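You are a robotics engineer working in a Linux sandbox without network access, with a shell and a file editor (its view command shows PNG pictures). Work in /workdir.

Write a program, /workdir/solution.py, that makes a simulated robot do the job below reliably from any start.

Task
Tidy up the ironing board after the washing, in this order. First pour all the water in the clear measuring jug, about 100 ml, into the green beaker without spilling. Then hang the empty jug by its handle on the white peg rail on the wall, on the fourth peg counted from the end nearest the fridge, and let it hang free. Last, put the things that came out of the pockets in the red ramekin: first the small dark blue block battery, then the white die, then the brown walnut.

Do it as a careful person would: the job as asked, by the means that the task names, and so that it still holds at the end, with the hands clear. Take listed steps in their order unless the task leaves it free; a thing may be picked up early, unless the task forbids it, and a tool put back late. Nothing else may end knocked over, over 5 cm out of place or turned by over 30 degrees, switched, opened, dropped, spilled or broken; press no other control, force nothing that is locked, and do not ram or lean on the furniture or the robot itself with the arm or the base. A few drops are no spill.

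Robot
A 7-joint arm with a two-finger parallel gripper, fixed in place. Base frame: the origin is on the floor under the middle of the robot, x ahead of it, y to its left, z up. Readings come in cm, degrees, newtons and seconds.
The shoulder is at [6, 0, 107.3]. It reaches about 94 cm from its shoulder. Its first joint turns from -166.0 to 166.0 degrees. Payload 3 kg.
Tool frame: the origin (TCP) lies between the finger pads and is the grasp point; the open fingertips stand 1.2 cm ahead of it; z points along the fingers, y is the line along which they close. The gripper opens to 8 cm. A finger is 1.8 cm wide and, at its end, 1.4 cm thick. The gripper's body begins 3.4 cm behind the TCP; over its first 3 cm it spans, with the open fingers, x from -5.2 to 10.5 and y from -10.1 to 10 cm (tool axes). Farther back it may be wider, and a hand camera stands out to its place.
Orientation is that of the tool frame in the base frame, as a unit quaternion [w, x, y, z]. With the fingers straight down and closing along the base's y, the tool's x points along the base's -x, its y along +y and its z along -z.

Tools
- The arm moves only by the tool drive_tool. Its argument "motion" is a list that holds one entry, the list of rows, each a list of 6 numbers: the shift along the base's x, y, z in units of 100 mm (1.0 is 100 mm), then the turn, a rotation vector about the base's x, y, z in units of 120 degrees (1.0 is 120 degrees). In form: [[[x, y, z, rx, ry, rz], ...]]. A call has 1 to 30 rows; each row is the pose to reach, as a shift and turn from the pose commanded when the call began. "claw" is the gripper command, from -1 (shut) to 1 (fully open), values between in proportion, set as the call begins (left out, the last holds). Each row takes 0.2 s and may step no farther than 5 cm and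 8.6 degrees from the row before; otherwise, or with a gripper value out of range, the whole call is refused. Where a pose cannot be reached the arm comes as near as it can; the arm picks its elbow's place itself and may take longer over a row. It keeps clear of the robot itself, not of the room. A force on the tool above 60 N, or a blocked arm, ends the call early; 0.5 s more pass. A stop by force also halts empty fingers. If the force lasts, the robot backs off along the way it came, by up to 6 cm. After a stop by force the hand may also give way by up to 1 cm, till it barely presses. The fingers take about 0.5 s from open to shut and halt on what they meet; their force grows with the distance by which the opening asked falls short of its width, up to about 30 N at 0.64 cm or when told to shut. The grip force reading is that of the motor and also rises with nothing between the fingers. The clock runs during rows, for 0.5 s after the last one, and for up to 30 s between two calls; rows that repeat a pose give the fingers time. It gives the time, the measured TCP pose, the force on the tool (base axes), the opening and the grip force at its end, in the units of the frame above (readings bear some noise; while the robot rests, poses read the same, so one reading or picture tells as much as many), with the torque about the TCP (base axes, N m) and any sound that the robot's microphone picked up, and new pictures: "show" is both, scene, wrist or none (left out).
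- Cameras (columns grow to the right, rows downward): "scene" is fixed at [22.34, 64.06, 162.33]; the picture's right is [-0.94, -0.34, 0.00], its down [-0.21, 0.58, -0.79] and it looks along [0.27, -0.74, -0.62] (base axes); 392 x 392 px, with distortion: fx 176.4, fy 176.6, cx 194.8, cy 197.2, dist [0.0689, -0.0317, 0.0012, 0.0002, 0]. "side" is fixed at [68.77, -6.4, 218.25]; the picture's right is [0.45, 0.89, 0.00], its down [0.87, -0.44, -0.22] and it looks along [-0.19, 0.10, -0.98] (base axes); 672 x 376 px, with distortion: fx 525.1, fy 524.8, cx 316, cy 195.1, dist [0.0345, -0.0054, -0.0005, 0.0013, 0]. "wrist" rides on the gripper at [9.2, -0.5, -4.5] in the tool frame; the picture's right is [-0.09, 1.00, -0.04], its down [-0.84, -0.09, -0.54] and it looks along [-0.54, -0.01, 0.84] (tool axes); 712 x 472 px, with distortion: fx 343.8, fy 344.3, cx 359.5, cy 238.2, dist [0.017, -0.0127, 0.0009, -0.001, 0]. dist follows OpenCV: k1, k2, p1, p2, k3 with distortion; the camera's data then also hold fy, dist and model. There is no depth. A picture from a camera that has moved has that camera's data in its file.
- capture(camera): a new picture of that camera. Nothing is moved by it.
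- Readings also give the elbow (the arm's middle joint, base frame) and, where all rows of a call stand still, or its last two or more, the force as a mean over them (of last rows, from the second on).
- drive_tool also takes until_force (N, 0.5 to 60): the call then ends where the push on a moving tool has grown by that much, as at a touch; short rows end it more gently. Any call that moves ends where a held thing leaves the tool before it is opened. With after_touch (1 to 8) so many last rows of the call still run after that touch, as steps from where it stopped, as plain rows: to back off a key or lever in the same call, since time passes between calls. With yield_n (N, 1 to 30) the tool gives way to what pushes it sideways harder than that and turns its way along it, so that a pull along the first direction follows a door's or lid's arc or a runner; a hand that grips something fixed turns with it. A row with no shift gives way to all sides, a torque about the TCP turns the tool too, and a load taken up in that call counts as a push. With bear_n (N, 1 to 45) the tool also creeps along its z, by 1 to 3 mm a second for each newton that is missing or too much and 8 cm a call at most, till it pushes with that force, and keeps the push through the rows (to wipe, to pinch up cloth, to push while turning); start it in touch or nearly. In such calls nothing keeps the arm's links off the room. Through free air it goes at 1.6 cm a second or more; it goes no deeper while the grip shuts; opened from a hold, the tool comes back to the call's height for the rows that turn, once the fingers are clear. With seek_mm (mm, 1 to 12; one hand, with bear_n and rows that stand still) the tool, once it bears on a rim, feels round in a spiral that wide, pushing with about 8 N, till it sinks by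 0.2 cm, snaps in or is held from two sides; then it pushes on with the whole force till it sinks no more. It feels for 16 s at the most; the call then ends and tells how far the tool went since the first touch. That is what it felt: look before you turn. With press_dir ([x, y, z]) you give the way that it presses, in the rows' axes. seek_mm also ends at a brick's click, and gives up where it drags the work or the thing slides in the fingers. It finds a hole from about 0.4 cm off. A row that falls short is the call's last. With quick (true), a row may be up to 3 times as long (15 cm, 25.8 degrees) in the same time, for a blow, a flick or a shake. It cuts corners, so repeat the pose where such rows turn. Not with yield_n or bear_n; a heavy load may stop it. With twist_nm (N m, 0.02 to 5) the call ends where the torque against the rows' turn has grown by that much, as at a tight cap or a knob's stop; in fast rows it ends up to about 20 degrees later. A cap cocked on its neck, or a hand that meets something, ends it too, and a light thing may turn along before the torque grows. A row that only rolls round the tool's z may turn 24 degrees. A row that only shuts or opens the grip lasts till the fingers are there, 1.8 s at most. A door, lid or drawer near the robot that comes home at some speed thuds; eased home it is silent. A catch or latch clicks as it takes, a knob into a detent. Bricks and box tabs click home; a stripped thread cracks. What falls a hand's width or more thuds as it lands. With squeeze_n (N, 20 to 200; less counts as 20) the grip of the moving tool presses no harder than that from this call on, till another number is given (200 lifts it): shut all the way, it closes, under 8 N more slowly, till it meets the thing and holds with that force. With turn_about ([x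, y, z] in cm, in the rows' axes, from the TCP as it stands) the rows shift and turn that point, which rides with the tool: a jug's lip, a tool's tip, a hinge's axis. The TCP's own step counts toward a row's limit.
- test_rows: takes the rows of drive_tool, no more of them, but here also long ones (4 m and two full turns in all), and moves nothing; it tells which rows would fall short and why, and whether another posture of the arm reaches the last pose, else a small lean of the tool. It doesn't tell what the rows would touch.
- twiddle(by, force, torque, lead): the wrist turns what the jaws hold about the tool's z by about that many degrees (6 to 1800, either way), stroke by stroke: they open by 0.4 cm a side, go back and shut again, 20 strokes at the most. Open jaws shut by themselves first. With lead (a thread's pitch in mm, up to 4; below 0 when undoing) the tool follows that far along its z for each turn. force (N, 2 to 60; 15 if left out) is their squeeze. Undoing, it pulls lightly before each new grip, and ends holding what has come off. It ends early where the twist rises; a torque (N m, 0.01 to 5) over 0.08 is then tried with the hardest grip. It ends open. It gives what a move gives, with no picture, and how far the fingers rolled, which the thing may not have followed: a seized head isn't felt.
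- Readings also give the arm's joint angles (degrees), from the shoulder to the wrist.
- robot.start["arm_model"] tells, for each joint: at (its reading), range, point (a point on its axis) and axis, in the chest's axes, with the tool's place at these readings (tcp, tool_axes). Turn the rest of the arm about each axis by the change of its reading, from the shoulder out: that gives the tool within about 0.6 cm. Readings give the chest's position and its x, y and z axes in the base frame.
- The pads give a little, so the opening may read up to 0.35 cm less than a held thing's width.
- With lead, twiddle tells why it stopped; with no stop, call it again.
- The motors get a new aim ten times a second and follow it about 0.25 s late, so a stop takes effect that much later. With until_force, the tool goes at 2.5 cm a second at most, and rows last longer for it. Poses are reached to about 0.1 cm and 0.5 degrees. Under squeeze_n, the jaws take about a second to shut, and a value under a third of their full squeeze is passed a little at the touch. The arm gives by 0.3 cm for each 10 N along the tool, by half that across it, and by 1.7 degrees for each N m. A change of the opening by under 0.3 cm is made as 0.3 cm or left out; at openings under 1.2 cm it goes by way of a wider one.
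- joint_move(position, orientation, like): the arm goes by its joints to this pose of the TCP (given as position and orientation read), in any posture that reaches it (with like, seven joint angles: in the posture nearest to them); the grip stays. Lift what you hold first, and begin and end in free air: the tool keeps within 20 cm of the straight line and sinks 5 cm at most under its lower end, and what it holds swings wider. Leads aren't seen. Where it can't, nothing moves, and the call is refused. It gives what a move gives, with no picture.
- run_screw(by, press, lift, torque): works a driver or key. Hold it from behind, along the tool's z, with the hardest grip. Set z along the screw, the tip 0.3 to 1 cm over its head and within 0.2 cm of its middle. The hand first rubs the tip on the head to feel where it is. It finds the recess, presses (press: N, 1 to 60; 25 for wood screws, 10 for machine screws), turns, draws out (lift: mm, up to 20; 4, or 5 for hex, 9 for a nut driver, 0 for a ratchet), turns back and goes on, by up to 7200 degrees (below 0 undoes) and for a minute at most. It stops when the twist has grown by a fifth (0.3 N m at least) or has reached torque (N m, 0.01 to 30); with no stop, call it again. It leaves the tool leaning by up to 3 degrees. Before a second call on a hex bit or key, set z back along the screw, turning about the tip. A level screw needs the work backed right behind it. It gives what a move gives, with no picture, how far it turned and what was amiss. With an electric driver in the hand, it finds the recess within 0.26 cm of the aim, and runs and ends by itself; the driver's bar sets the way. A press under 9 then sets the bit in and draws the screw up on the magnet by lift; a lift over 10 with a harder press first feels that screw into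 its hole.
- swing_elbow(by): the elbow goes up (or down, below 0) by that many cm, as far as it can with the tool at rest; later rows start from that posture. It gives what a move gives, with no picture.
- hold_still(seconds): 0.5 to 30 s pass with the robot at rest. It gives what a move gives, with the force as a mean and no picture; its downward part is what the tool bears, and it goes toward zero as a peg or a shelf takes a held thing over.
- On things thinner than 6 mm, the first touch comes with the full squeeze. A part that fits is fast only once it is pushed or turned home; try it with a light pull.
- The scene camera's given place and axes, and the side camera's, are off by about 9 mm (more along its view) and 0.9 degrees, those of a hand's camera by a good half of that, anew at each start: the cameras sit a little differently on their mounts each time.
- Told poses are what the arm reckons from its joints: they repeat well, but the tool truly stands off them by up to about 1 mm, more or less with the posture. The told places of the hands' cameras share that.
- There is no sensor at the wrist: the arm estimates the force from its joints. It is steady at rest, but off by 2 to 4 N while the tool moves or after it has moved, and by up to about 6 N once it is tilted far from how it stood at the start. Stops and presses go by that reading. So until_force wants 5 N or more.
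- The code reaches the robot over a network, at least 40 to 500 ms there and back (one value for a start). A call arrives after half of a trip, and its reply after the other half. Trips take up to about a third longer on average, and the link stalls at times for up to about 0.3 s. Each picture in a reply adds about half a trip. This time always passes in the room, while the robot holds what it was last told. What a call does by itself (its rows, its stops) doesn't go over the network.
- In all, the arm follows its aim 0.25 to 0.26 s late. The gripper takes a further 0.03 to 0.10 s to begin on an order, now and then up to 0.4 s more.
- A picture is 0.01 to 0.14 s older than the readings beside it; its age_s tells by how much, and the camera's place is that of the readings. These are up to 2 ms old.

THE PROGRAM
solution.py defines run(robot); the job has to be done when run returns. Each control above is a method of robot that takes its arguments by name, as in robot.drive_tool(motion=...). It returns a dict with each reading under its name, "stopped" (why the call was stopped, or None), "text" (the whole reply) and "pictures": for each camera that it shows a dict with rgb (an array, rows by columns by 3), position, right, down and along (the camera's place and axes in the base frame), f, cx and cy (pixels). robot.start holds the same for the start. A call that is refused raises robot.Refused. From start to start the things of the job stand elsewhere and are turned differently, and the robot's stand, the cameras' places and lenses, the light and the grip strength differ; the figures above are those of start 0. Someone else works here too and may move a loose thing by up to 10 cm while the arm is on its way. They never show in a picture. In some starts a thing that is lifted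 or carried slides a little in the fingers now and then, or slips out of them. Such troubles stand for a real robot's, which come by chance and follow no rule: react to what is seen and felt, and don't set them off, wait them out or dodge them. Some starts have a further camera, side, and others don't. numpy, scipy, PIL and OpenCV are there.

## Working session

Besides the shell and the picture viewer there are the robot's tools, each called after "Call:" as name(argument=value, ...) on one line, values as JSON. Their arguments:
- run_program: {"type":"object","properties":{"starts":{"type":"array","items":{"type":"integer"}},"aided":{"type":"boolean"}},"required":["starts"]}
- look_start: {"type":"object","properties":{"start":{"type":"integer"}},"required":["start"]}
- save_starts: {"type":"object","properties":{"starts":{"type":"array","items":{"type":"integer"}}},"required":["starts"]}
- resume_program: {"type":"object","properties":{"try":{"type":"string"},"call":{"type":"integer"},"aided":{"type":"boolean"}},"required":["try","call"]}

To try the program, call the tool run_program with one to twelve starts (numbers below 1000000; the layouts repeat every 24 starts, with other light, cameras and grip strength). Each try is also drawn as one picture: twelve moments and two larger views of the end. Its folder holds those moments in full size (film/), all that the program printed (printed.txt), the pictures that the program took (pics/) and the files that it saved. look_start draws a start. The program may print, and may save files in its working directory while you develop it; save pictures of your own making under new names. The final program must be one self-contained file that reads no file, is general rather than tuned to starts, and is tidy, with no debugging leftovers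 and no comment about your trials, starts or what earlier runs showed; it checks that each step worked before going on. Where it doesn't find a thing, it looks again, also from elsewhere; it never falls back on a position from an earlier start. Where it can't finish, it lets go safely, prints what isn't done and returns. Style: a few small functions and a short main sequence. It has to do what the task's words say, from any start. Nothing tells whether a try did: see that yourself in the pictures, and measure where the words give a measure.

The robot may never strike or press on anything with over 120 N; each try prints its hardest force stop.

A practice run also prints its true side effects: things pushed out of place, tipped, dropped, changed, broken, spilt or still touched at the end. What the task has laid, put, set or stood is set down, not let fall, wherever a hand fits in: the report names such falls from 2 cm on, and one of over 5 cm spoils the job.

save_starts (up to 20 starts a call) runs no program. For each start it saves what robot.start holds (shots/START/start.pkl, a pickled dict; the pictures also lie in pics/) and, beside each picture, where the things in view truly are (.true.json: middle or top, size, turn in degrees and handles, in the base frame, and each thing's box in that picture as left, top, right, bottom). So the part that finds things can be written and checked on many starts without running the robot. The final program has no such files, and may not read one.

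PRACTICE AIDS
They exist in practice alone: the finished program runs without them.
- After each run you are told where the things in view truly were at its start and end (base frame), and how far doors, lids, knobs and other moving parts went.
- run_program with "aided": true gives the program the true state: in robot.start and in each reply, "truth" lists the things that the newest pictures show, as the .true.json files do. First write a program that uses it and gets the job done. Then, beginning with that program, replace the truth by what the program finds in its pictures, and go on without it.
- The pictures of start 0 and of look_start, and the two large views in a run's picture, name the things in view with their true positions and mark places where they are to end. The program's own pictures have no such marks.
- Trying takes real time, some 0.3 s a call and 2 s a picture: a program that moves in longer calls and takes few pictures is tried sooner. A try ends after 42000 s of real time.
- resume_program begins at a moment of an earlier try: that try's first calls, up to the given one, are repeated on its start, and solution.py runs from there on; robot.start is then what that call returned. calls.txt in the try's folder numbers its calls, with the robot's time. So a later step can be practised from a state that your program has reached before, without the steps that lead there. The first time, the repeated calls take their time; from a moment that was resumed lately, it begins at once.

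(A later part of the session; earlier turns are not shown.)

```bash
cd /workdir && wc -l dev/*.py && cat dev/build.sh
```

```text
    33 dev/base0.py
    33 dev/collect.py
   107 dev/p1_geometry.py
   183 dev/p2_arm.py
   227 dev/p3_vision.py
   135 dev/p4_things.py
   132 dev/p5_room.py
   160 dev/p6_hands.py
   171 dev/p7_job.py
    66 dev/phys1.py
    13 dev/probe.py
  1115 dev/sol.py
  2375 total
#!/bin/bash
cd /workdir; cat dev/p[0-9]*.py > dev/sol.py; cp dev/sol.py solution.py
for f in "$@"; do cat dev/$f.py >> solution.py; done
```

```bash
cd /workdir && cat dev/p1_geometry.py dev/p2_arm.py
```

```text
"""Pour the jug into the beaker, hang it on the fourth peg, and put the pocket things in the ramekin.

Lengths are in cm and angles in degrees; poses are 4 x 4 matrices in the base frame. Things are found
with the wrist camera, by fitting their outlines to pictures from several sides. Each motion is picked
from many candidates that are first traced with a model of the arm and of its surroundings.
"""
import copy
import itertools

import cv2
import numpy as np
from scipy.optimize import least_squares
from scipy.spatial.transform import Rotation

X, Y, Z = np.eye(3)


class Trouble(Exception):
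    """A step did not work."""


# ---------------------------------------------------------------- geometry

def shift(x=0.0, y=0.0, z=0.0):
    """Pose of a shift; like the other helpers here it also takes arrays and then gives many poses."""
    offset = np.stack(np.broadcast_arrays(x, y, z), -1)
    pose = np.tile(np.eye(4), offset.shape[:-1] + (1, 1))
    pose[..., :3, 3] = offset
    return pose


def at(point):
    return shift(*np.moveaxis(np.asarray(point, float), -1, 0))


def turn(axis, degrees=1.0):
    vector = np.radians(np.asarray(degrees, float))[..., None] * axis
    pose = np.tile(np.eye(4), vector.shape[:-1] + (1, 1))
    pose[..., :3, :3] = Rotation.from_rotvec(vector.reshape(-1, 3)).as_matrix().reshape(vector.shape + (3,))
    return pose


def place(pose):
    return pose[..., :3, 3]


def attitude(pose):
    return at(-place(pose)) @ pose


def bearing(vector):
    return np.degrees(np.arctan2(vector[..., 1], vector[..., 0]))


def length(vector):
    return np.linalg.norm(vector, axis=-1)


def apply(pose, points):
    """Points (..., n, 3) carried by poses (..., 4, 4)."""
    return points @ np.swapaxes(pose[..., :3, :3], -1, -2) + pose[..., None, :3, 3]


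def difference(start, end):
    """Shift and rotation vector that lead from one pose to another."""
    spin = end[..., :3, :3] @ np.swapaxes(start[..., :3, :3], -1, -2)
    vector = Rotation.from_matrix(spin.reshape(-1, 3, 3)).as_rotvec(degrees=True)
    return place(end) - place(start), vector.reshape(spin.shape[:-1])


def between(start, end, step, step_degrees):
    """Poses on the straight way to `end`, that one included."""
    offset, spin = difference(start, end)
    count = int(max(length(offset).max() / step, length(spin).max() / step_degrees)) + 1
    return [at(place(start) + part * offset) @ turn(spin, part) @ attitude(start)
            for part in np.arange(1, count + 1) / count]


def combinations(*choices):
    """All combinations of the choices, as one flat array for each."""
    return [axis.ravel() for axis in np.meshgrid(*choices, indexing="ij")]


def span(reach, step):
    return np.arange(-reach, reach + step / 2, step)


inverse = np.linalg.inv
FINGERS_DOWN = turn(Y, 180)


class Solid:
    """A box about a pose, widened in its x-y plane by a radius; with no width it is a cylinder."""

    def __init__(self, pose, half_size, radius=0.0):
        self.pose, self.into, self.half_size, self.radius = pose, inverse(pose), np.array(half_size, float), radius

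    def carried(self, pose):
        return Solid(pose @ self.pose, self.half_size, self.radius)

    def distance(self, points):
        beyond = np.abs(apply(self.into, points)) - self.half_size
        side = np.hypot(np.maximum(beyond[..., 0], 0), np.maximum(beyond[..., 1], 0)) - self.radius
        end = beyond[..., 2]
        return np.hypot(np.maximum(side, 0), np.maximum(end, 0)) + np.minimum(np.maximum(side, end), 0)


# ---------------------------------------------------------------- the arm

# Balls (x, y, z, radius) that cover the gripper's body and the flange, in the tool frame.
HAND_BALLS = np.array([(0, y, z, 2.2) for y in np.linspace(-8.3, 8.3, 7) for z in (-5.3, -8.8)] + [
    (-3.6, 0, -6.3, 2.5), (6, 0, -8.5, 1.2), (1.3, -7.3, -13, 2.3), (-1.3, -7.3, -13, 2.3),
    (0, 7.5, -11.5, 1.5), (0, 0, -13.5, 4.9), (0, 0, -19, 5.2), (0, 0, -26, 5.5)])
# The arm's foot, the mast and the mast's head: middle from the shoulder, half size, radius.
STAND = [((0, 0, -20), (0, 0, 28), 11), ((-22, 18, 10), (0, 0, 45), 6), ((-15, 18, 50), (5, 5, 8), 4)]
EASY_RANGE = np.array([(-155, 155), (-90, 90), (-150, 150), (26, 160), (-155, 155), (10, 145), (-203, 113)])
HOME = np.array([0, -22, 0, 85, 0, 117, 0.0])


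def fingers(openings):
    """Balls that cover the fingers, for each of the openings."""
    return np.array([[(0, side * (opening / 2 + y), z, 1.0) for side in (-1, 1) for y, z in ((0.6, 0.1), (1.7, -2.2))]
                     for opening in np.atleast_1d(openings)])


class ArmModel:
    """Kinematics and clearance of the arm, for many postures (n, 7) at once."""

    def __init__(self, start, camera_mount):
        model, chest = start["arm_model"], np.array(start["chest position"])
        self.zero, self.axes = np.array(model["at"]), np.array(model["axis"])
        self.axes /= length(self.axes)[:, None]
        self.points = np.array(model["point"]) + chest
        self.tool = at(model["tcp"] + chest)
        self.tool[:3, :3] = Rotation.from_matrix(np.transpose(model["tool_axes"])).as_matrix()
        self.shoulder = self.points[0]
        self.hand = np.vstack([HAND_BALLS, [*place(camera_mount @ shift(z=-1.6)), 2.5]])
        self.stand = [Solid(at(self.shoulder + middle), *size) for middle, *size in STAND]

    def forward(self, joints):
        """Tool poses, and a point on each joint's axis with that axis."""
        pose, points, axes = shift(np.zeros(len(joints))), [], []
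        turns = at(self.points) @ turn(self.axes, joints - self.zero) @ at(-self.points)
        for i in range(7):
            points.append(pose[:, :3, :3] @ self.points[i] + place(pose))
            axes.append(pose[:, :3, :3] @ self.axes[i])
            pose = pose @ turns[:, i]
        return pose @ self.tool, np.stack(points, 1), np.stack(axes, 1)

    def solve(self, joints, goal, rounds):
        """Postures near `joints` that reach the goals, and whether they do."""
        for _ in range(rounds):
            pose, points, axes = self.forward(joints)
            offset, spin = difference(pose, goal)
            error = np.hstack([offset / 30, np.radians(spin)])
            effect = np.concatenate([np.cross(axes, place(pose)[:, None] - points) / 30, axes], 2)
            normal = np.swapaxes(effect, 1, 2) @ effect + 1e-3 * np.eye(6)
            step = np.degrees(effect @ np.linalg.solve(normal, error[..., None]))[..., 0]
            joints = joints + step / np.maximum(1, np.abs(step).max(1, keepdims=True) / 20)
            joints[:, 3] = np.maximum(joints[:, 3], 18)
        return joints, length(error) < 0.02

    def postures(self, goals):
        """Postures with different elbow places for the goals, and the goal that each belongs to."""
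        index, swing = combinations(np.arange(len(goals)), (-45, 0, 45))
        seeds = np.tile([0, 20, 0, 85, 0, 75, -45.0], (len(index), 1))
        seeds[:, 0] = bearing(place(goals[index] @ shift(z=-20)) - self.shoulder) + swing
        seeds[:, 2] = -swing
        joints, reached = self.solve(seeds, goals[index], 20)
        joints[:, 6] = (joints[:, 6] + 225) % 360 - 225
        return index[reached], joints[reached]

    def strain(self, joints, solids, tip):
        """Cost of postures for nearness to joint ends and solids; infinite where they meet one.

        `tip` are the balls that cover the fingers and what they hold.
        """
        pose, points, axes = self.forward(joints)
        elbow, wrist, bulge = points[:, 3], points[:, 5], 7 * axes[:, 5]
        links = np.stack([wrist, wrist + bulge, wrist + bulge - 12 * axes[:, 4], wrist - 24 * axes[:, 4], elbow], 1)
        centres = np.concatenate([links, apply(pose, self.hand[:, :3]), apply(pose, tip[..., :3])], 1)
        radii = np.r_[7, 7, 6, 8, 11, self.hand[:, 3], tip[0, :, 3]]
        gaps = np.min([solid.distance(centres) for solid in self.stand + solids], 0) - radii
        slack = np.minimum(joints - EASY_RANGE[:, 0], EASY_RANGE[:, 1] - joints)
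        cost = 3 * length(np.exp(-np.maximum(gaps, 0) / (0.8 + radii / 5))) + np.exp(-np.maximum(slack, 0) / 12).sum(1)
        return np.where((gaps.min(1) > 0) & (slack.min(1) > 0), cost + (joints[:, 2] / 150) ** 2, np.inf)

    def trace(self, costs, joints, path, solids, tip):
        """Costs with those of driving along paths (a list of pose arrays) added, and the postures at the end."""
        costs, joints, worst = costs.copy(), joints.copy(), np.zeros(len(joints))
        for start, end in zip([self.forward(joints)[0], *path], path):
            for goal in between(start, end, 4, 12):
                live = np.isfinite(costs + worst)
                if live.any():
                    moved, reached = self.solve(joints[live], goal[live], 3)
                    step = np.abs(moved - joints[live]).max(1)
                    worst[live] = np.maximum(worst[live], self.strain(moved, solids, tip[live]))
                    costs[live] += np.where(reached & (step < 35), step / 400, np.inf)
                    joints[live] = moved
        return costs + worst, joints

    def route(self, start, goal, solids, tip):
        """Postures that lead clear from one to another: directly, or by way of two drawn-in ones."""
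        ends, random = np.array([start, goal]), np.random.default_rng(0)
        strains = self.strain(np.linspace(start, goal, 30), solids, tip)
        if strains[2:].max() < min(strains[[0, -1]].max(), 10) + 1:
            return ends
        homes = np.array([np.r_[q[0] + q[2] * np.cos(np.radians(q[1])), HOME[1:6], q[6]] for q in ends])
        stops = ends + random.random((200, 2, 1)) * (homes - ends + random.normal(0, 20, (200, 2, 7)))
        ways = np.array([(start, *pair, goal) for pair in stops])
        postures = np.linspace(ways[:, :-1], ways[:, 1:], 16, axis=2).reshape(-1, 7)
        costs = self.strain(postures, solids, tip).reshape(len(ways), -1)[:, 2:].mean(1)
        costs += length(np.diff(ways, axis=1)).sum(1) / 400
        return ways[np.argmin(costs)] if np.isfinite(costs).any() else None


def cheapest(costs, what):
    if not np.isfinite(costs).any():
        raise Trouble(f"there is no clear way to {what}")
    return int(np.argmin(costs))


class Arm:
    """The robot's controls, in terms of poses."""

    def __init__(self, robot):
        self.robot, self.reading = robot, robot.start
        self.mount = inverse(self.pose) @ camera_pose(robot.start["pictures"]["wrist"])
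        self.model = ArmModel(robot.start, self.mount)

    @property
    def pose(self):
        spin = Rotation.from_quat(np.roll(self.reading["orientation"], -1)).as_rotvec(degrees=True)
        return at(self.reading["position"]) @ turn(spin)

    @property
    def joints(self):
        return np.array(self.reading["joint angles"], float)

    @property
    def opening(self):
        return self.reading["grip_width"]

    def drive(self, *path, step=3.0, step_degrees=6.0, **options):
        """Drive straight from pose to pose; tell whether the last one was reached unhindered."""
        poses = [pose for start, end in zip([self.pose, *path], path)
                 for pose in between(start, end, step, step_degrees)] + [path[-1]]
        for first in range(0, len(poses), 30):
            offset, spin = difference(self.pose, np.array(poses[first:first + 30]))
            self.reading = self.robot.drive_tool(motion=[np.hstack([offset / 10, spin / 120]).tolist()], **options)
            offset, spin = difference(self.pose, poses[first:first + 30][-1])
            if self.reading["stopped"] or length(offset) > 0.7 or length(spin) > 2.5:
                return False
        return True

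    def go(self, *path, **options):
        if not self.drive(*path, **options):
            raise Trouble(f"the arm did not get through ({self.reading['stopped'] or 'it fell short'})")

    def grip(self, opening, **options):
        self.reading = self.robot.drive_tool(motion=[[[0.0] * 6] * 4], claw=opening / 4 - 1, **options)

    def rest(self, seconds):
        self.reading = self.robot.hold_still(seconds=seconds)

    def travel(self, postures, costs, solids, what):
        """Go by the joints to the cheapest posture to which the way is clear; tell which one that is."""
        for choice in np.argsort(costs)[:min(8, np.isfinite(costs).sum())]:
            way = self.model.route(self.joints, postures[choice], solids, fingers(self.opening))
            if way is not None:
                for start, end in zip(way, way[1:]):
                    count = int(np.ceil((np.abs(end - start) / ([40] * 6 + [100])).max()))
                    for joints in np.linspace(start, end, count + 1)[1:]:
                        self.set_joints(joints)
                return choice
        raise Trouble(f"there is no clear way to {what}")

    def set_joints(self, joints):
        """A short move by the joints; where the robot refuses it, the tool is driven along the same way."""
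        poses = self.model.forward(np.linspace(self.joints, joints, 4)[1:])[0]
        quaternion = np.roll(Rotation.from_matrix(poses[-1, :3, :3]).as_quat(), 1)
        try:
            self.reading = self.robot.joint_move(position=place(poses[-1]).tolist(),
                                                 orientation=quaternion.tolist(), like=joints.tolist())
        except self.robot.Refused:
            self.go(*poses)
        if self.reading["stopped"]:
            raise Trouble(f"the arm was stopped ({self.reading['stopped']})")
```

```bash
cd /workdir && cat dev/p3_vision.py dev/p4_things.py
```

```text
# ---------------------------------------------------------------- pictures

def camera_pose(picture):
    pose = at(picture["position"])
    axes = np.transpose([picture["right"], picture["down"], picture["along"]])
    pose[:3, :3] = Rotation.from_matrix(axes).as_matrix()
    return pose


def sample(image, pixels):
    """The image's values at pixels (n, ..., 2); NaN outside of it."""
    flat = np.ascontiguousarray(pixels.reshape(len(pixels), -1, 2), np.float32)
    values = cv2.remap(image, flat, None, cv2.INTER_LINEAR, borderValue=(np.nan,) * 4)
    return values.reshape(pixels.shape[:-1] + image.shape[2:])


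class View:
    """An undistorted wrist picture; `log` holds the logarithm of its colours, NaN behind the fingers."""

    def __init__(self, picture, tool, opening, calibration):
        self.told_pose, self.tool, self.calibration = camera_pose(picture), tool, calibration
        self.lens = np.array([[picture["f"], 0, picture["cx"]],
                              [0, picture.get("fy", picture["f"]), picture["cy"]], [0, 0, 1]])
        rgb = np.asarray(picture["rgb"], np.float32)
        maps = cv2.initUndistortRectifyMap(self.lens, np.array(picture.get("dist", [0] * 5), float), None,
                                           self.lens, rgb.shape[1::-1], cv2.CV_32FC1)
        self.rgb = cv2.remap(rgb, *maps, cv2.INTER_CUBIC, borderMode=cv2.BORDER_REPLICATE).clip(0, 255)
        self.free = cv2.remap(np.ones(rgb.shape[:2], np.uint8), *maps, cv2.INTER_NEAREST)
        for side in (-1, 1):
            finger = np.array([(x, side * (opening / 2 + y), z) for x in (-1.4, 1.4)
                               for y, z in ((-0.5, 1.7), (2, 1.7), (-0.5, -1), (3.3, -2), (0, -3.4), (3.3, -3.4))])
            cv2.fillConvexPoly(self.free, cv2.convexHull(self.project(tool, finger)[0].astype(np.int32)), 0)
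        self.log = np.where(self.free[..., None], np.log(self.rgb + 12), np.float32(np.nan))
        self.features, self.tints, self.blurs = None, None, {}

    def balance(self, board):
        """Set `tints`: red and blue against green, with the board's grey cloth for white."""
        tints = self.blurred(1.5)[..., ::2] - self.blurred(1.5)[..., 1:2]
        pixels = self.project(board, CLOTH)[0]
        cloth, terms = sample(tints, pixels[None])[0], np.c_[pixels, np.ones(len(pixels))]
        plain, slopes = np.isfinite(cloth[:, 0]), np.zeros((3, 2))
        for _ in range(4 if plain.sum() > 20 else 0):
            slopes = np.linalg.lstsq(terms[plain], cloth[plain], rcond=None)[0]
            misses = length(cloth - terms @ slopes)
            plain = misses <= np.nanpercentile(misses, 70)
        rows, columns = np.indices(self.free.shape)[..., None]
        self.tints = (tints - columns * slopes[0] - rows * slopes[1] - slopes[2]).astype(np.float32)

    def blurred(self, blur):
        if blur not in self.blurs:
            self.blurs[blur] = cv2.GaussianBlur(self.log, (2 * int(1.5 * blur + 0.5) + 1,) * 2, 0.7 * blur)
        return self.blurs[blur]

    @property
    def pose(self):
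        return self.told_pose @ self.calibration.correction

    def from_hand(self):
        """The same view in the tool's frame, in which a held thing stands still."""
        view = copy.copy(self)
        view.told_pose = inverse(self.tool) @ self.told_pose
        return view

    def project(self, poses, points):
        """Pixels and depths of points that are carried by poses."""
        matrix = (self.lens @ (inverse(self.pose) @ poses)[..., :3, :]).astype(np.float32)
        seen = apply(matrix, np.asarray(points, np.float32))
        depth = np.maximum(seen[..., 2:], 0.5)
        return np.where(seen[..., 2:] > 0, seen[..., :2] / depth, -1e4), depth


class Calibration:
    """The error of the wrist camera's told mounting, found from features seen in several views."""

    def __init__(self):
        self.correction, self.views, self.matches = np.eye(4), [], []

    def add(self, view):
        sift = cv2.SIFT_create(1500, contrastThreshold=0.015)
        spots, marks = sift.detectAndCompute(view.rgb.mean(2).astype(np.uint8), view.free)
        if len(spots) < 2:
            return
        rays = np.array([(spot.pt[0] - 0.25, spot.pt[1] - 0.25, 1) for spot in spots]) @ inverse(view.lens).T
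        view.features = rays / length(rays)[:, None], marks, np.array([spot.size for spot in spots])
        for other in self.views:
            if length(place(view.pose) - place(other.pose)) > 6:
                self.match(view, other)
        self.views.append(view)
        if len(self.views) > 5:
            self.update()

    def match(self, first, second):
        """Keep the pairs of rays that nearly meet, away from the robot's own moving body."""
        (rays_a, marks_a, sizes_a), (rays_b, marks_b, sizes_b) = first.features, second.features
        i, j = np.array([(best.queryIdx, best.trainIdx) for best, other in cv2.BFMatcher().knnMatch(marks_a, marks_b, 2)
                         if best.distance < 0.75 * other.distance], int).reshape(-1, 2).T
        a, b = rays_a[i] @ first.pose[:3, :3].T, rays_b[j] @ second.pose[:3, :3].T
        base, normal = place(second.pose) - place(first.pose), np.cross(a, b) + 1e-9
        depth = (np.cross(base, b) * normal).sum(1) / length(normal) ** 2
        points = place(first.pose) + depth[:, None] * a
        good = (depth > 18) & (np.abs(normal @ base) / length(normal) < 1.5 + 0.025 * depth) & (length(points[:, :2]) > 24)
        if good.any():
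            weights = 1 / (1 + (sizes_a[i] + sizes_b[j]) / 12)
            self.matches.append((first.told_pose, second.told_pose, rays_a[i][good], rays_b[j][good], weights[good]))

    def misses(self, error):
        """How far, in about pixels, matched rays miss each other under a mounting error."""
        correction, misses = at(error[:3]) @ turn(error[3:]), [0.5 * error]
        for first, second, rays_a, rays_b, weights in self.matches:
            first, second = first @ correction, second @ correction
            a, b, base = rays_a @ first[:3, :3].T, rays_b @ second[:3, :3].T, place(second) - place(first)
            across = np.cross(base, a)
            misses.append(320 * weights * (across * b).sum(1) / np.hypot(length(across), length(np.cross(base, b))))
        return np.concatenate(misses)

    def update(self):
        error = np.zeros(6)
        for tolerance in (3, 1, 0.4):
            error = least_squares(self.misses, error, loss="cauchy", f_scale=tolerance).x
        self.correction = at(error[:3]) @ turn(error[3:])


# ---------------------------------------------------------------- fitting outlines
# An outline is an array (strokes, 6, 6): short strokes of six points. Each point is the middle of an
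# ellipsoid with three signed half axes, and is seen at that one's silhouette; a sharp edge has none.

def strokes(corners, size, half_axes=0.0):
    """A line through corners, cut into strokes of about this size."""
    corners = np.hstack(np.broadcast_arrays(corners, half_axes)).astype(float)
    along = np.r_[0, np.cumsum(length(np.diff(corners[:, :3], axis=0)))]
    count = 6 * max(1, round(along[-1] / size))
    spots = (np.arange(count) + 0.5) / count * along[-1]
    return np.stack([np.interp(spots, along, column) for column in corners.T], -1).reshape(-1, 6, 6)


def flanks(corners, size, half_axes):
    """Both silhouettes of something round, given by points on its axis."""
    return np.vstack([strokes(corners, size, np.multiply(half_axes, side)) for side in (-1, 1)])


def ring(radius, height, count=49):
    angles = np.linspace(0, 2 * np.pi, count)
    return np.stack([radius * np.cos(angles), radius * np.sin(angles), np.full(count, height)], -1)


class Shape:
    """What a thing looks like.

    `contrast` is the step in brightness that counts half as an edge, `lines` how much thin lines count
    beside steps, and `body` a solid that hides the strokes behind it.
    """

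    def __init__(self, parts, contrast, lines=0.0, body=None):
        self.outline = np.vstack(parts).astype(np.float32)
        self.contrast, self.lines, self.body = contrast, lines, body

    def pixels(self, view, poses):
        """Where the strokes lie in a view, and their normals there."""
        form = (len(poses), *self.outline.shape[:2], -1)
        pixels, depth = (part.reshape(form) for part in view.project(poses, self.outline[..., :3].reshape(-1, 3)))
        normal = (pixels[:, :, -1:] - pixels[:, :, :1])[..., ::-1] * np.float32([1, -1])
        normal /= length(normal)[..., None] + 1e-6
        if self.outline[..., 3].any():
            lines = np.concatenate([normal, -(normal * pixels[:, :, 3:4]).sum(-1, keepdims=True)], -1)
            planes = lines @ (view.lens @ (inverse(view.pose) @ poses)[:, None, :3, :3]).astype(np.float32)
            bulges = np.sqrt(self.outline[..., 3:] ** 2 @ np.swapaxes(planes, -1, -2) ** 2)
            pixels = pixels + normal * np.sign(self.outline[..., 3:4]) * bulges / depth
        return pixels, normal

    def edges(self, view, poses, blur):
        """The strength, from 0 to 1, of the edge under each stroke; NaN where it is out of sight."""
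        image, (pixels, normal) = view.blurred(blur), self.pixels(view, poses)
        left, right = (sample(image, pixels + side * 1.2 * blur * normal).mean(2) for side in (-1, 1))
        energy = ((left - right) ** 2).mean(-1)
        if self.lines:
            energy += self.lines * ((left + right - 2 * sample(image, pixels).mean(2)) ** 2).mean(-1)
        if self.body:
            middles = self.outline[..., :3].mean(1)
            sight = place(inverse(poses) @ view.pose)[:, None] - middles
            hidden = self.body.distance(middles + 0.3 * sight / length(sight)[..., None]) < -0.005
            energy[hidden & ~self.outline[:, 0, 3].astype(bool)] = np.nan
        return np.sqrt(energy) / (np.sqrt(energy) + self.contrast)

    def score(self, views, poses, blur=1.0):
        """How well the outline at each pose lies on the views' edges; `blur` (pixels) is the catching range."""
        batches = np.array_split(poses, len(poses) // 1000 + 1)
        return np.concatenate([seen_mean(np.hstack([self.edges(view, batch, blur) for view in views]))
                               for batch in batches])

    def refine(self, views, pose, spread, blur, pivot):
        """Climb to the best pose nearby; it shifts, turns and grows about the pivot."""
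        def changed(changes):
            poses = at(changes[:, :3]) @ turn(changes[:, 3:6])
            poses[:, :3, :3] *= 1 + changes[:, 6, None, None]
            return pivot @ poses @ inverse(pivot) @ pose

        random, middle = np.random.default_rng(0), np.zeros(7)
        for _ in range(6):
            changes = np.vstack([middle, middle + spread * random.standard_normal((100, 7))])
            top = changes[np.argsort(-self.score(views, changed(changes), blur))[:10]]
            middle, spread = top[:5].mean(0), 0.75 * top.std(0) + 0.25 * spread
        return changed(middle[None])[0]

    def fit(self, views, guesses, spread, blurs, peaks=3, pivot=None):
        """The best pose, refined from coarse to fine out of the best distinct guesses, and its score.

        `spread` is how far to look: along x, y, z, about x, y, z, and in size (as a fraction).
        """
        guesses, poses = np.reshape(guesses, (-1, 4, 4)), []
        scores, marks = self.score(views, guesses, blurs[0]), apply(guesses, self.outline[::4, 0, :3])
        while len(poses) < peaks and scores.max() >= 0:
            best = np.argmax(scores)
            poses.append(guesses[best])
            scores[length(marks - marks[best]).max(1) <= 3 * max(spread[:3])] = -1
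        for blur in blurs[1:]:
            poses = [self.refine(views, pose, np.multiply(spread, blur / blurs[1]), blur,
                                 at(place(pose)) if pivot is None else pivot) for pose in poses]
        scores = self.score(views, np.array(poses), blurs[-1])
        best = poses[np.argmax(scores)]
        return best @ np.diag([1 / length(best[:3, 0])] * 3 + [1]), scores.max()


def seen_mean(values):
    """The mean of each row, in which what is out of sight (NaN) counts a little against it."""
    return np.nansum(values, 1) / (0.8 * np.isfinite(values).sum(1) + 0.2 * values.shape[1])


# ---------------------------------------------------------------- what there is
# The frames of board and rail have y toward the wall, so x points to the right as one faces it: to the
# fridge's end of the room. The board's origin is on its top, a peg's in its knob, a thing's in its foot.

BOARD_SIDE = [(-37, 0, 0), (-37, 17.5, 0), (-35.5, 18.9, 0), (33.5, 18.9, 0), (41, 17.3, 0), (72, 4.5, 0),
              (73.5, 2, 0), (73.5, 0, 0)]
BOARD = Shape([strokes(np.multiply(BOARD_SIDE, (1, side, 1)), 9) for side in (-1, 1)], 0.15)


def inset(points):
    """How far points in the board's frame lie within its edge."""
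    x, y = points[..., 0], np.abs(points[..., 1])
    return np.min([x + 37, 73.5 - x, 18.9 - y, 31.6 - 0.38 * x - 0.92 * y], 0)


CLOTH = np.stack(combinations(np.arange(-36, 73.0), span(18, 1), 0), -1)
CLOTH = CLOTH[inset(CLOTH) > 0]


def fit_board(views, shoulder):
    """The ironing board's pose and how well it fits."""
    heading, along, away = combinations(np.arange(-75, 36, 3), np.arange(-39, 61, 3), np.arange(25, 80, 2))
    poses = at(shoulder - 19.5 * Z) @ turn(Z, heading) @ shift(along, away)
    return BOARD.fit(views, poses, (2, 1.5, 1.5, 0, 0, 1.5, 0.015), (6, 3, 1.5), 8)


def level(views, board):
    """The board, raised or lowered to where the grain of its cloth agrees in all views."""
    boards = board @ shift(z=span(3, 0.04))
    grain = np.nan_to_num([sample((view.blurred(1) - view.blurred(3)).mean(2).clip(-0.05, 0.05),
                                  view.project(boards, CLOTH[inset(CLOTH) > 2])[0]) for view in views])
    return boards[np.argmax((grain.sum(0) ** 2).mean(1) / (grain ** 2).sum(0).mean(1))]


PEG_PLACES = shift(12.52 * np.arange(2.5, -3, -1))
PEG_NUMBER = 4
PEG_SLOPE = -0.12
PEG = Shape([flanks([(0, y, PEG_SLOPE * y) for y in (1.8, 6)], 1.4, 0.6),
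             strokes(apply(turn(X, 90), ring(0.3, 0)), 0.2, -0.87)], 0.08)
PLATE = Shape([strokes([(x, 7.3, -5.8), (x, 7.3, 3.4)], 2) for x in (-37.3, 37.3)] +
              [strokes([(-37.3, 7.3, z), (37.3, 7.3, z)], 9) for z in (-5.8, 3.4)], 0.4)
RAIL = Shape([PLATE.outline] + [PEG.outline + np.r_[peg, 0, 0, 0] for peg in place(PEG_PLACES)], 0.1)


def fit_rail(views, board):
    """The pose of the rail on the wall behind the board, and how well it fits."""
    poses = board @ shift(*combinations(np.arange(-40, 70, 2), np.arange(12, 40, 2), np.arange(35, 76, 1.5)))
    pose, _ = PLATE.fit(views, poses, (1.5, 1.5, 1, 0, 0, 1, 0.015), (5, 3, 2), 4)
    return RAIL.fit(views, pose @ shift(*combinations(span(3, 0.5), span(2, 0.5), span(1, 0.5))),
                    (0.4, 0.4, 0.3, 0, 0, 0.7, 0.01), (2, 2, 1))


def rail_solids(rail):
    """The pegs, their plate, the wall, and the fire blanket that hangs on it."""
    pegs = [Solid(peg @ turn(X, 83) @ shift(z=z), (0, 0, reach), radius)
            for peg in rail @ PEG_PLACES for z, reach, radius in ((0, 1, 1.2), (-4, 3.5, 0.7))]
    return pegs + [Solid(rail @ shift(0, 8.4, -1.2), (37.5, 1.1, 4.7)), Solid(rail @ shift(y=29.3), (200, 20, 200)),
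                   Solid(rail @ shift(-45, 7, -37), (10, 2.8, 18))]


class Thing(Shape):
    """A loose thing, told by its outline and by the `tint` that its `skin` points show.

    `bulk` are the solids that it fills, `stances` the ways in which it may stand, and `least` is the
    lowest score at which it counts as seen.
    """

    def __init__(self, name, parts, bulk, skin, tint, stances, least, **looks):
        super().__init__(parts, **looks)
        self.name, self.bulk, self.skin, self.tint = name, bulk, np.vstack(skin), np.float32(tint)
        self.stances, self.least, self.middle = np.array(stances), least, bulk[0].pose

    def colouring(self, views, poses):
        """The share of the skin that shows the thing's tint."""
        tints = np.hstack([sample(view.tints, view.project(poses, self.skin)[0]) for view in views])
        depth = (tints @ self.tint / length(self.tint) ** 2).clip(0.75, 1.7)
        return seen_mean(np.exp(-(length(tints - depth[..., None] * self.tint) / (0.02 + length(self.tint) / 3)) ** 2))

    def score(self, views, poses, blur=1.0):
        return super().score(views, poses, blur) * np.minimum(0.1 + 1.5 * self.colouring(views, poses), 1)

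    def search(self, views, spots):
        """The best pose of the thing as it stands at one of the spots, and its score."""
        spots = spots[np.argsort(-self.score(views, spots, 2))[:30]]
        return self.fit(views, spots[:, None] @ self.stances, (0.4, 0.4, 0, 0, 0, 6, 0.02), (2, 2, 1))


class Jug(Thing):
    """The clear jug. Its tint is that of the water in it, which helps to find it but may be missing."""

    def score(self, views, poses, blur=1.0):
        return Shape.score(self, views, poses, blur) * np.minimum(1 + self.colouring(views, poses) / 2, 1.3)


def cup(name, tint, radii, height, wall):
    """Something round and open at the top, with its radii from the foot to the rim."""
    heights = np.linspace(0.1, height - 0.1, len(radii))
    parts = [strokes(ring(radius, z), 1.5) for radius, z in
             ((radii[0], 0.1), (radii[-1], heights[-1]), (radii[-1] - wall, heights[-1]))]
    parts.append(flanks(heights[:, None] * Z, 1.5, np.array(radii)[:, None]))
    skin = [ring(np.interp(z, heights, radii) - wall / 2, z, 13) for z in (0.4 * height, 0.7 * height, height)]
    middle, half_size = shift(z=height / 2), (0, 0, height / 2)
    return Thing(name, parts, [Solid(middle, half_size, max(radii))], skin, tint, [shift()], 0.2,
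                 contrast=0.2, body=Solid(middle @ shift(z=-0.2), half_size, radii[0]))


def block(name, tint, size, symmetry, least, contrast):
    half_size = np.divide(size, 2)
    corners = np.stack(combinations((-1, 1), (-1, 1), (0, 2)), -1) * half_size
    edges = [strokes(pair, 1.2) for pair in itertools.combinations(corners, 2) if (pair[0] != pair[1]).sum() == 1]
    body = Solid(shift(z=half_size[2]), half_size)
    faces = {half_size[up]: spin @ inverse(body.pose) for up, spin in enumerate((turn(Y, 90), turn(X, 90), shift()))}
    stances = [turn(Z, yaw) @ shift(z=z) @ face for yaw in range(0, symmetry, 15) for z, face in faces.items()]
    return Thing(name, edges, [body], [0.6 * corners + 0.4 * half_size * Z], tint, stances, least,
                 contrast=contrast, body=body)


BEAKER = cup("beaker", (-0.37, -0.35), (2.9, 3.55), 9.5, 0.15)
RAMEKIN = cup("ramekin", (0.5, 0.0), (3.85, 4.3), 4.2, 0.35)
DOSING_BALL = cup("dosing ball", (-0.45, 0.25), (2.2, 3.1, 3.2, 2.7), 5.5, 0.2)
BATTERY = block("battery", (-0.39, 0.51), (4.5, 1.7, 2.6), 180, 0.28, 0.3)
DIE = block("die", (0.05, -0.12), (1.76, 1.76, 1.76), 90, 0.18, 0.4)
WALNUT = Thing("walnut", [strokes(ring(0.5, 1.5), 0.2, (-1.25, -0.93, -0.93))],
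               [Solid(shift(z=1.5), (0.3, 0, 1.5), 1.5)], [ring(1.0, 1.5, 9)], (0.38, -0.6),
               turn(Z, range(0, 180, 30)), 0.22, contrast=0.3)
JUG_RIM = ring(5.85 + 1.15 * np.exp(-(np.linspace(-180, 180, 49) / 24) ** 2), 14.45)
JUG_HANDLE = [(6.2, 0, 13.15), (8.3, 0, 13.15), (9.2, 0, 12.7), (9.5, 0, 11.7), (9.25, 0, 3)]
JUG_EDGES = Shape([strokes(JUG_RIM, 1.3), flanks([(0, 0, 0.5), (0, 0, 12)], 2, [[5.1], [5.8]]),
                   strokes(ring(5.0, 0.1), 2.5), flanks(JUG_HANDLE, 1.2, (0.72, 1.15, 0.7))], 0.06, 1.0)
JUG = Jug("jug", [JUG_EDGES.outline],
          [Solid(shift(z=7.25), (0, 0, 7.25), 6), Solid(shift(1.5, 0, 8.3), (7.5, 0, 5.7), 1.2)],
          [ring(2, 1.3, 6), ring(4, 1.3, 13)], (-0.065, 0.0), turn(Z, range(0, 360, 6)), 0.42, contrast=0.06, lines=1.0)
THINGS = [RAMEKIN, BEAKER, DOSING_BALL, JUG, BATTERY, WALNUT, DIE]
```

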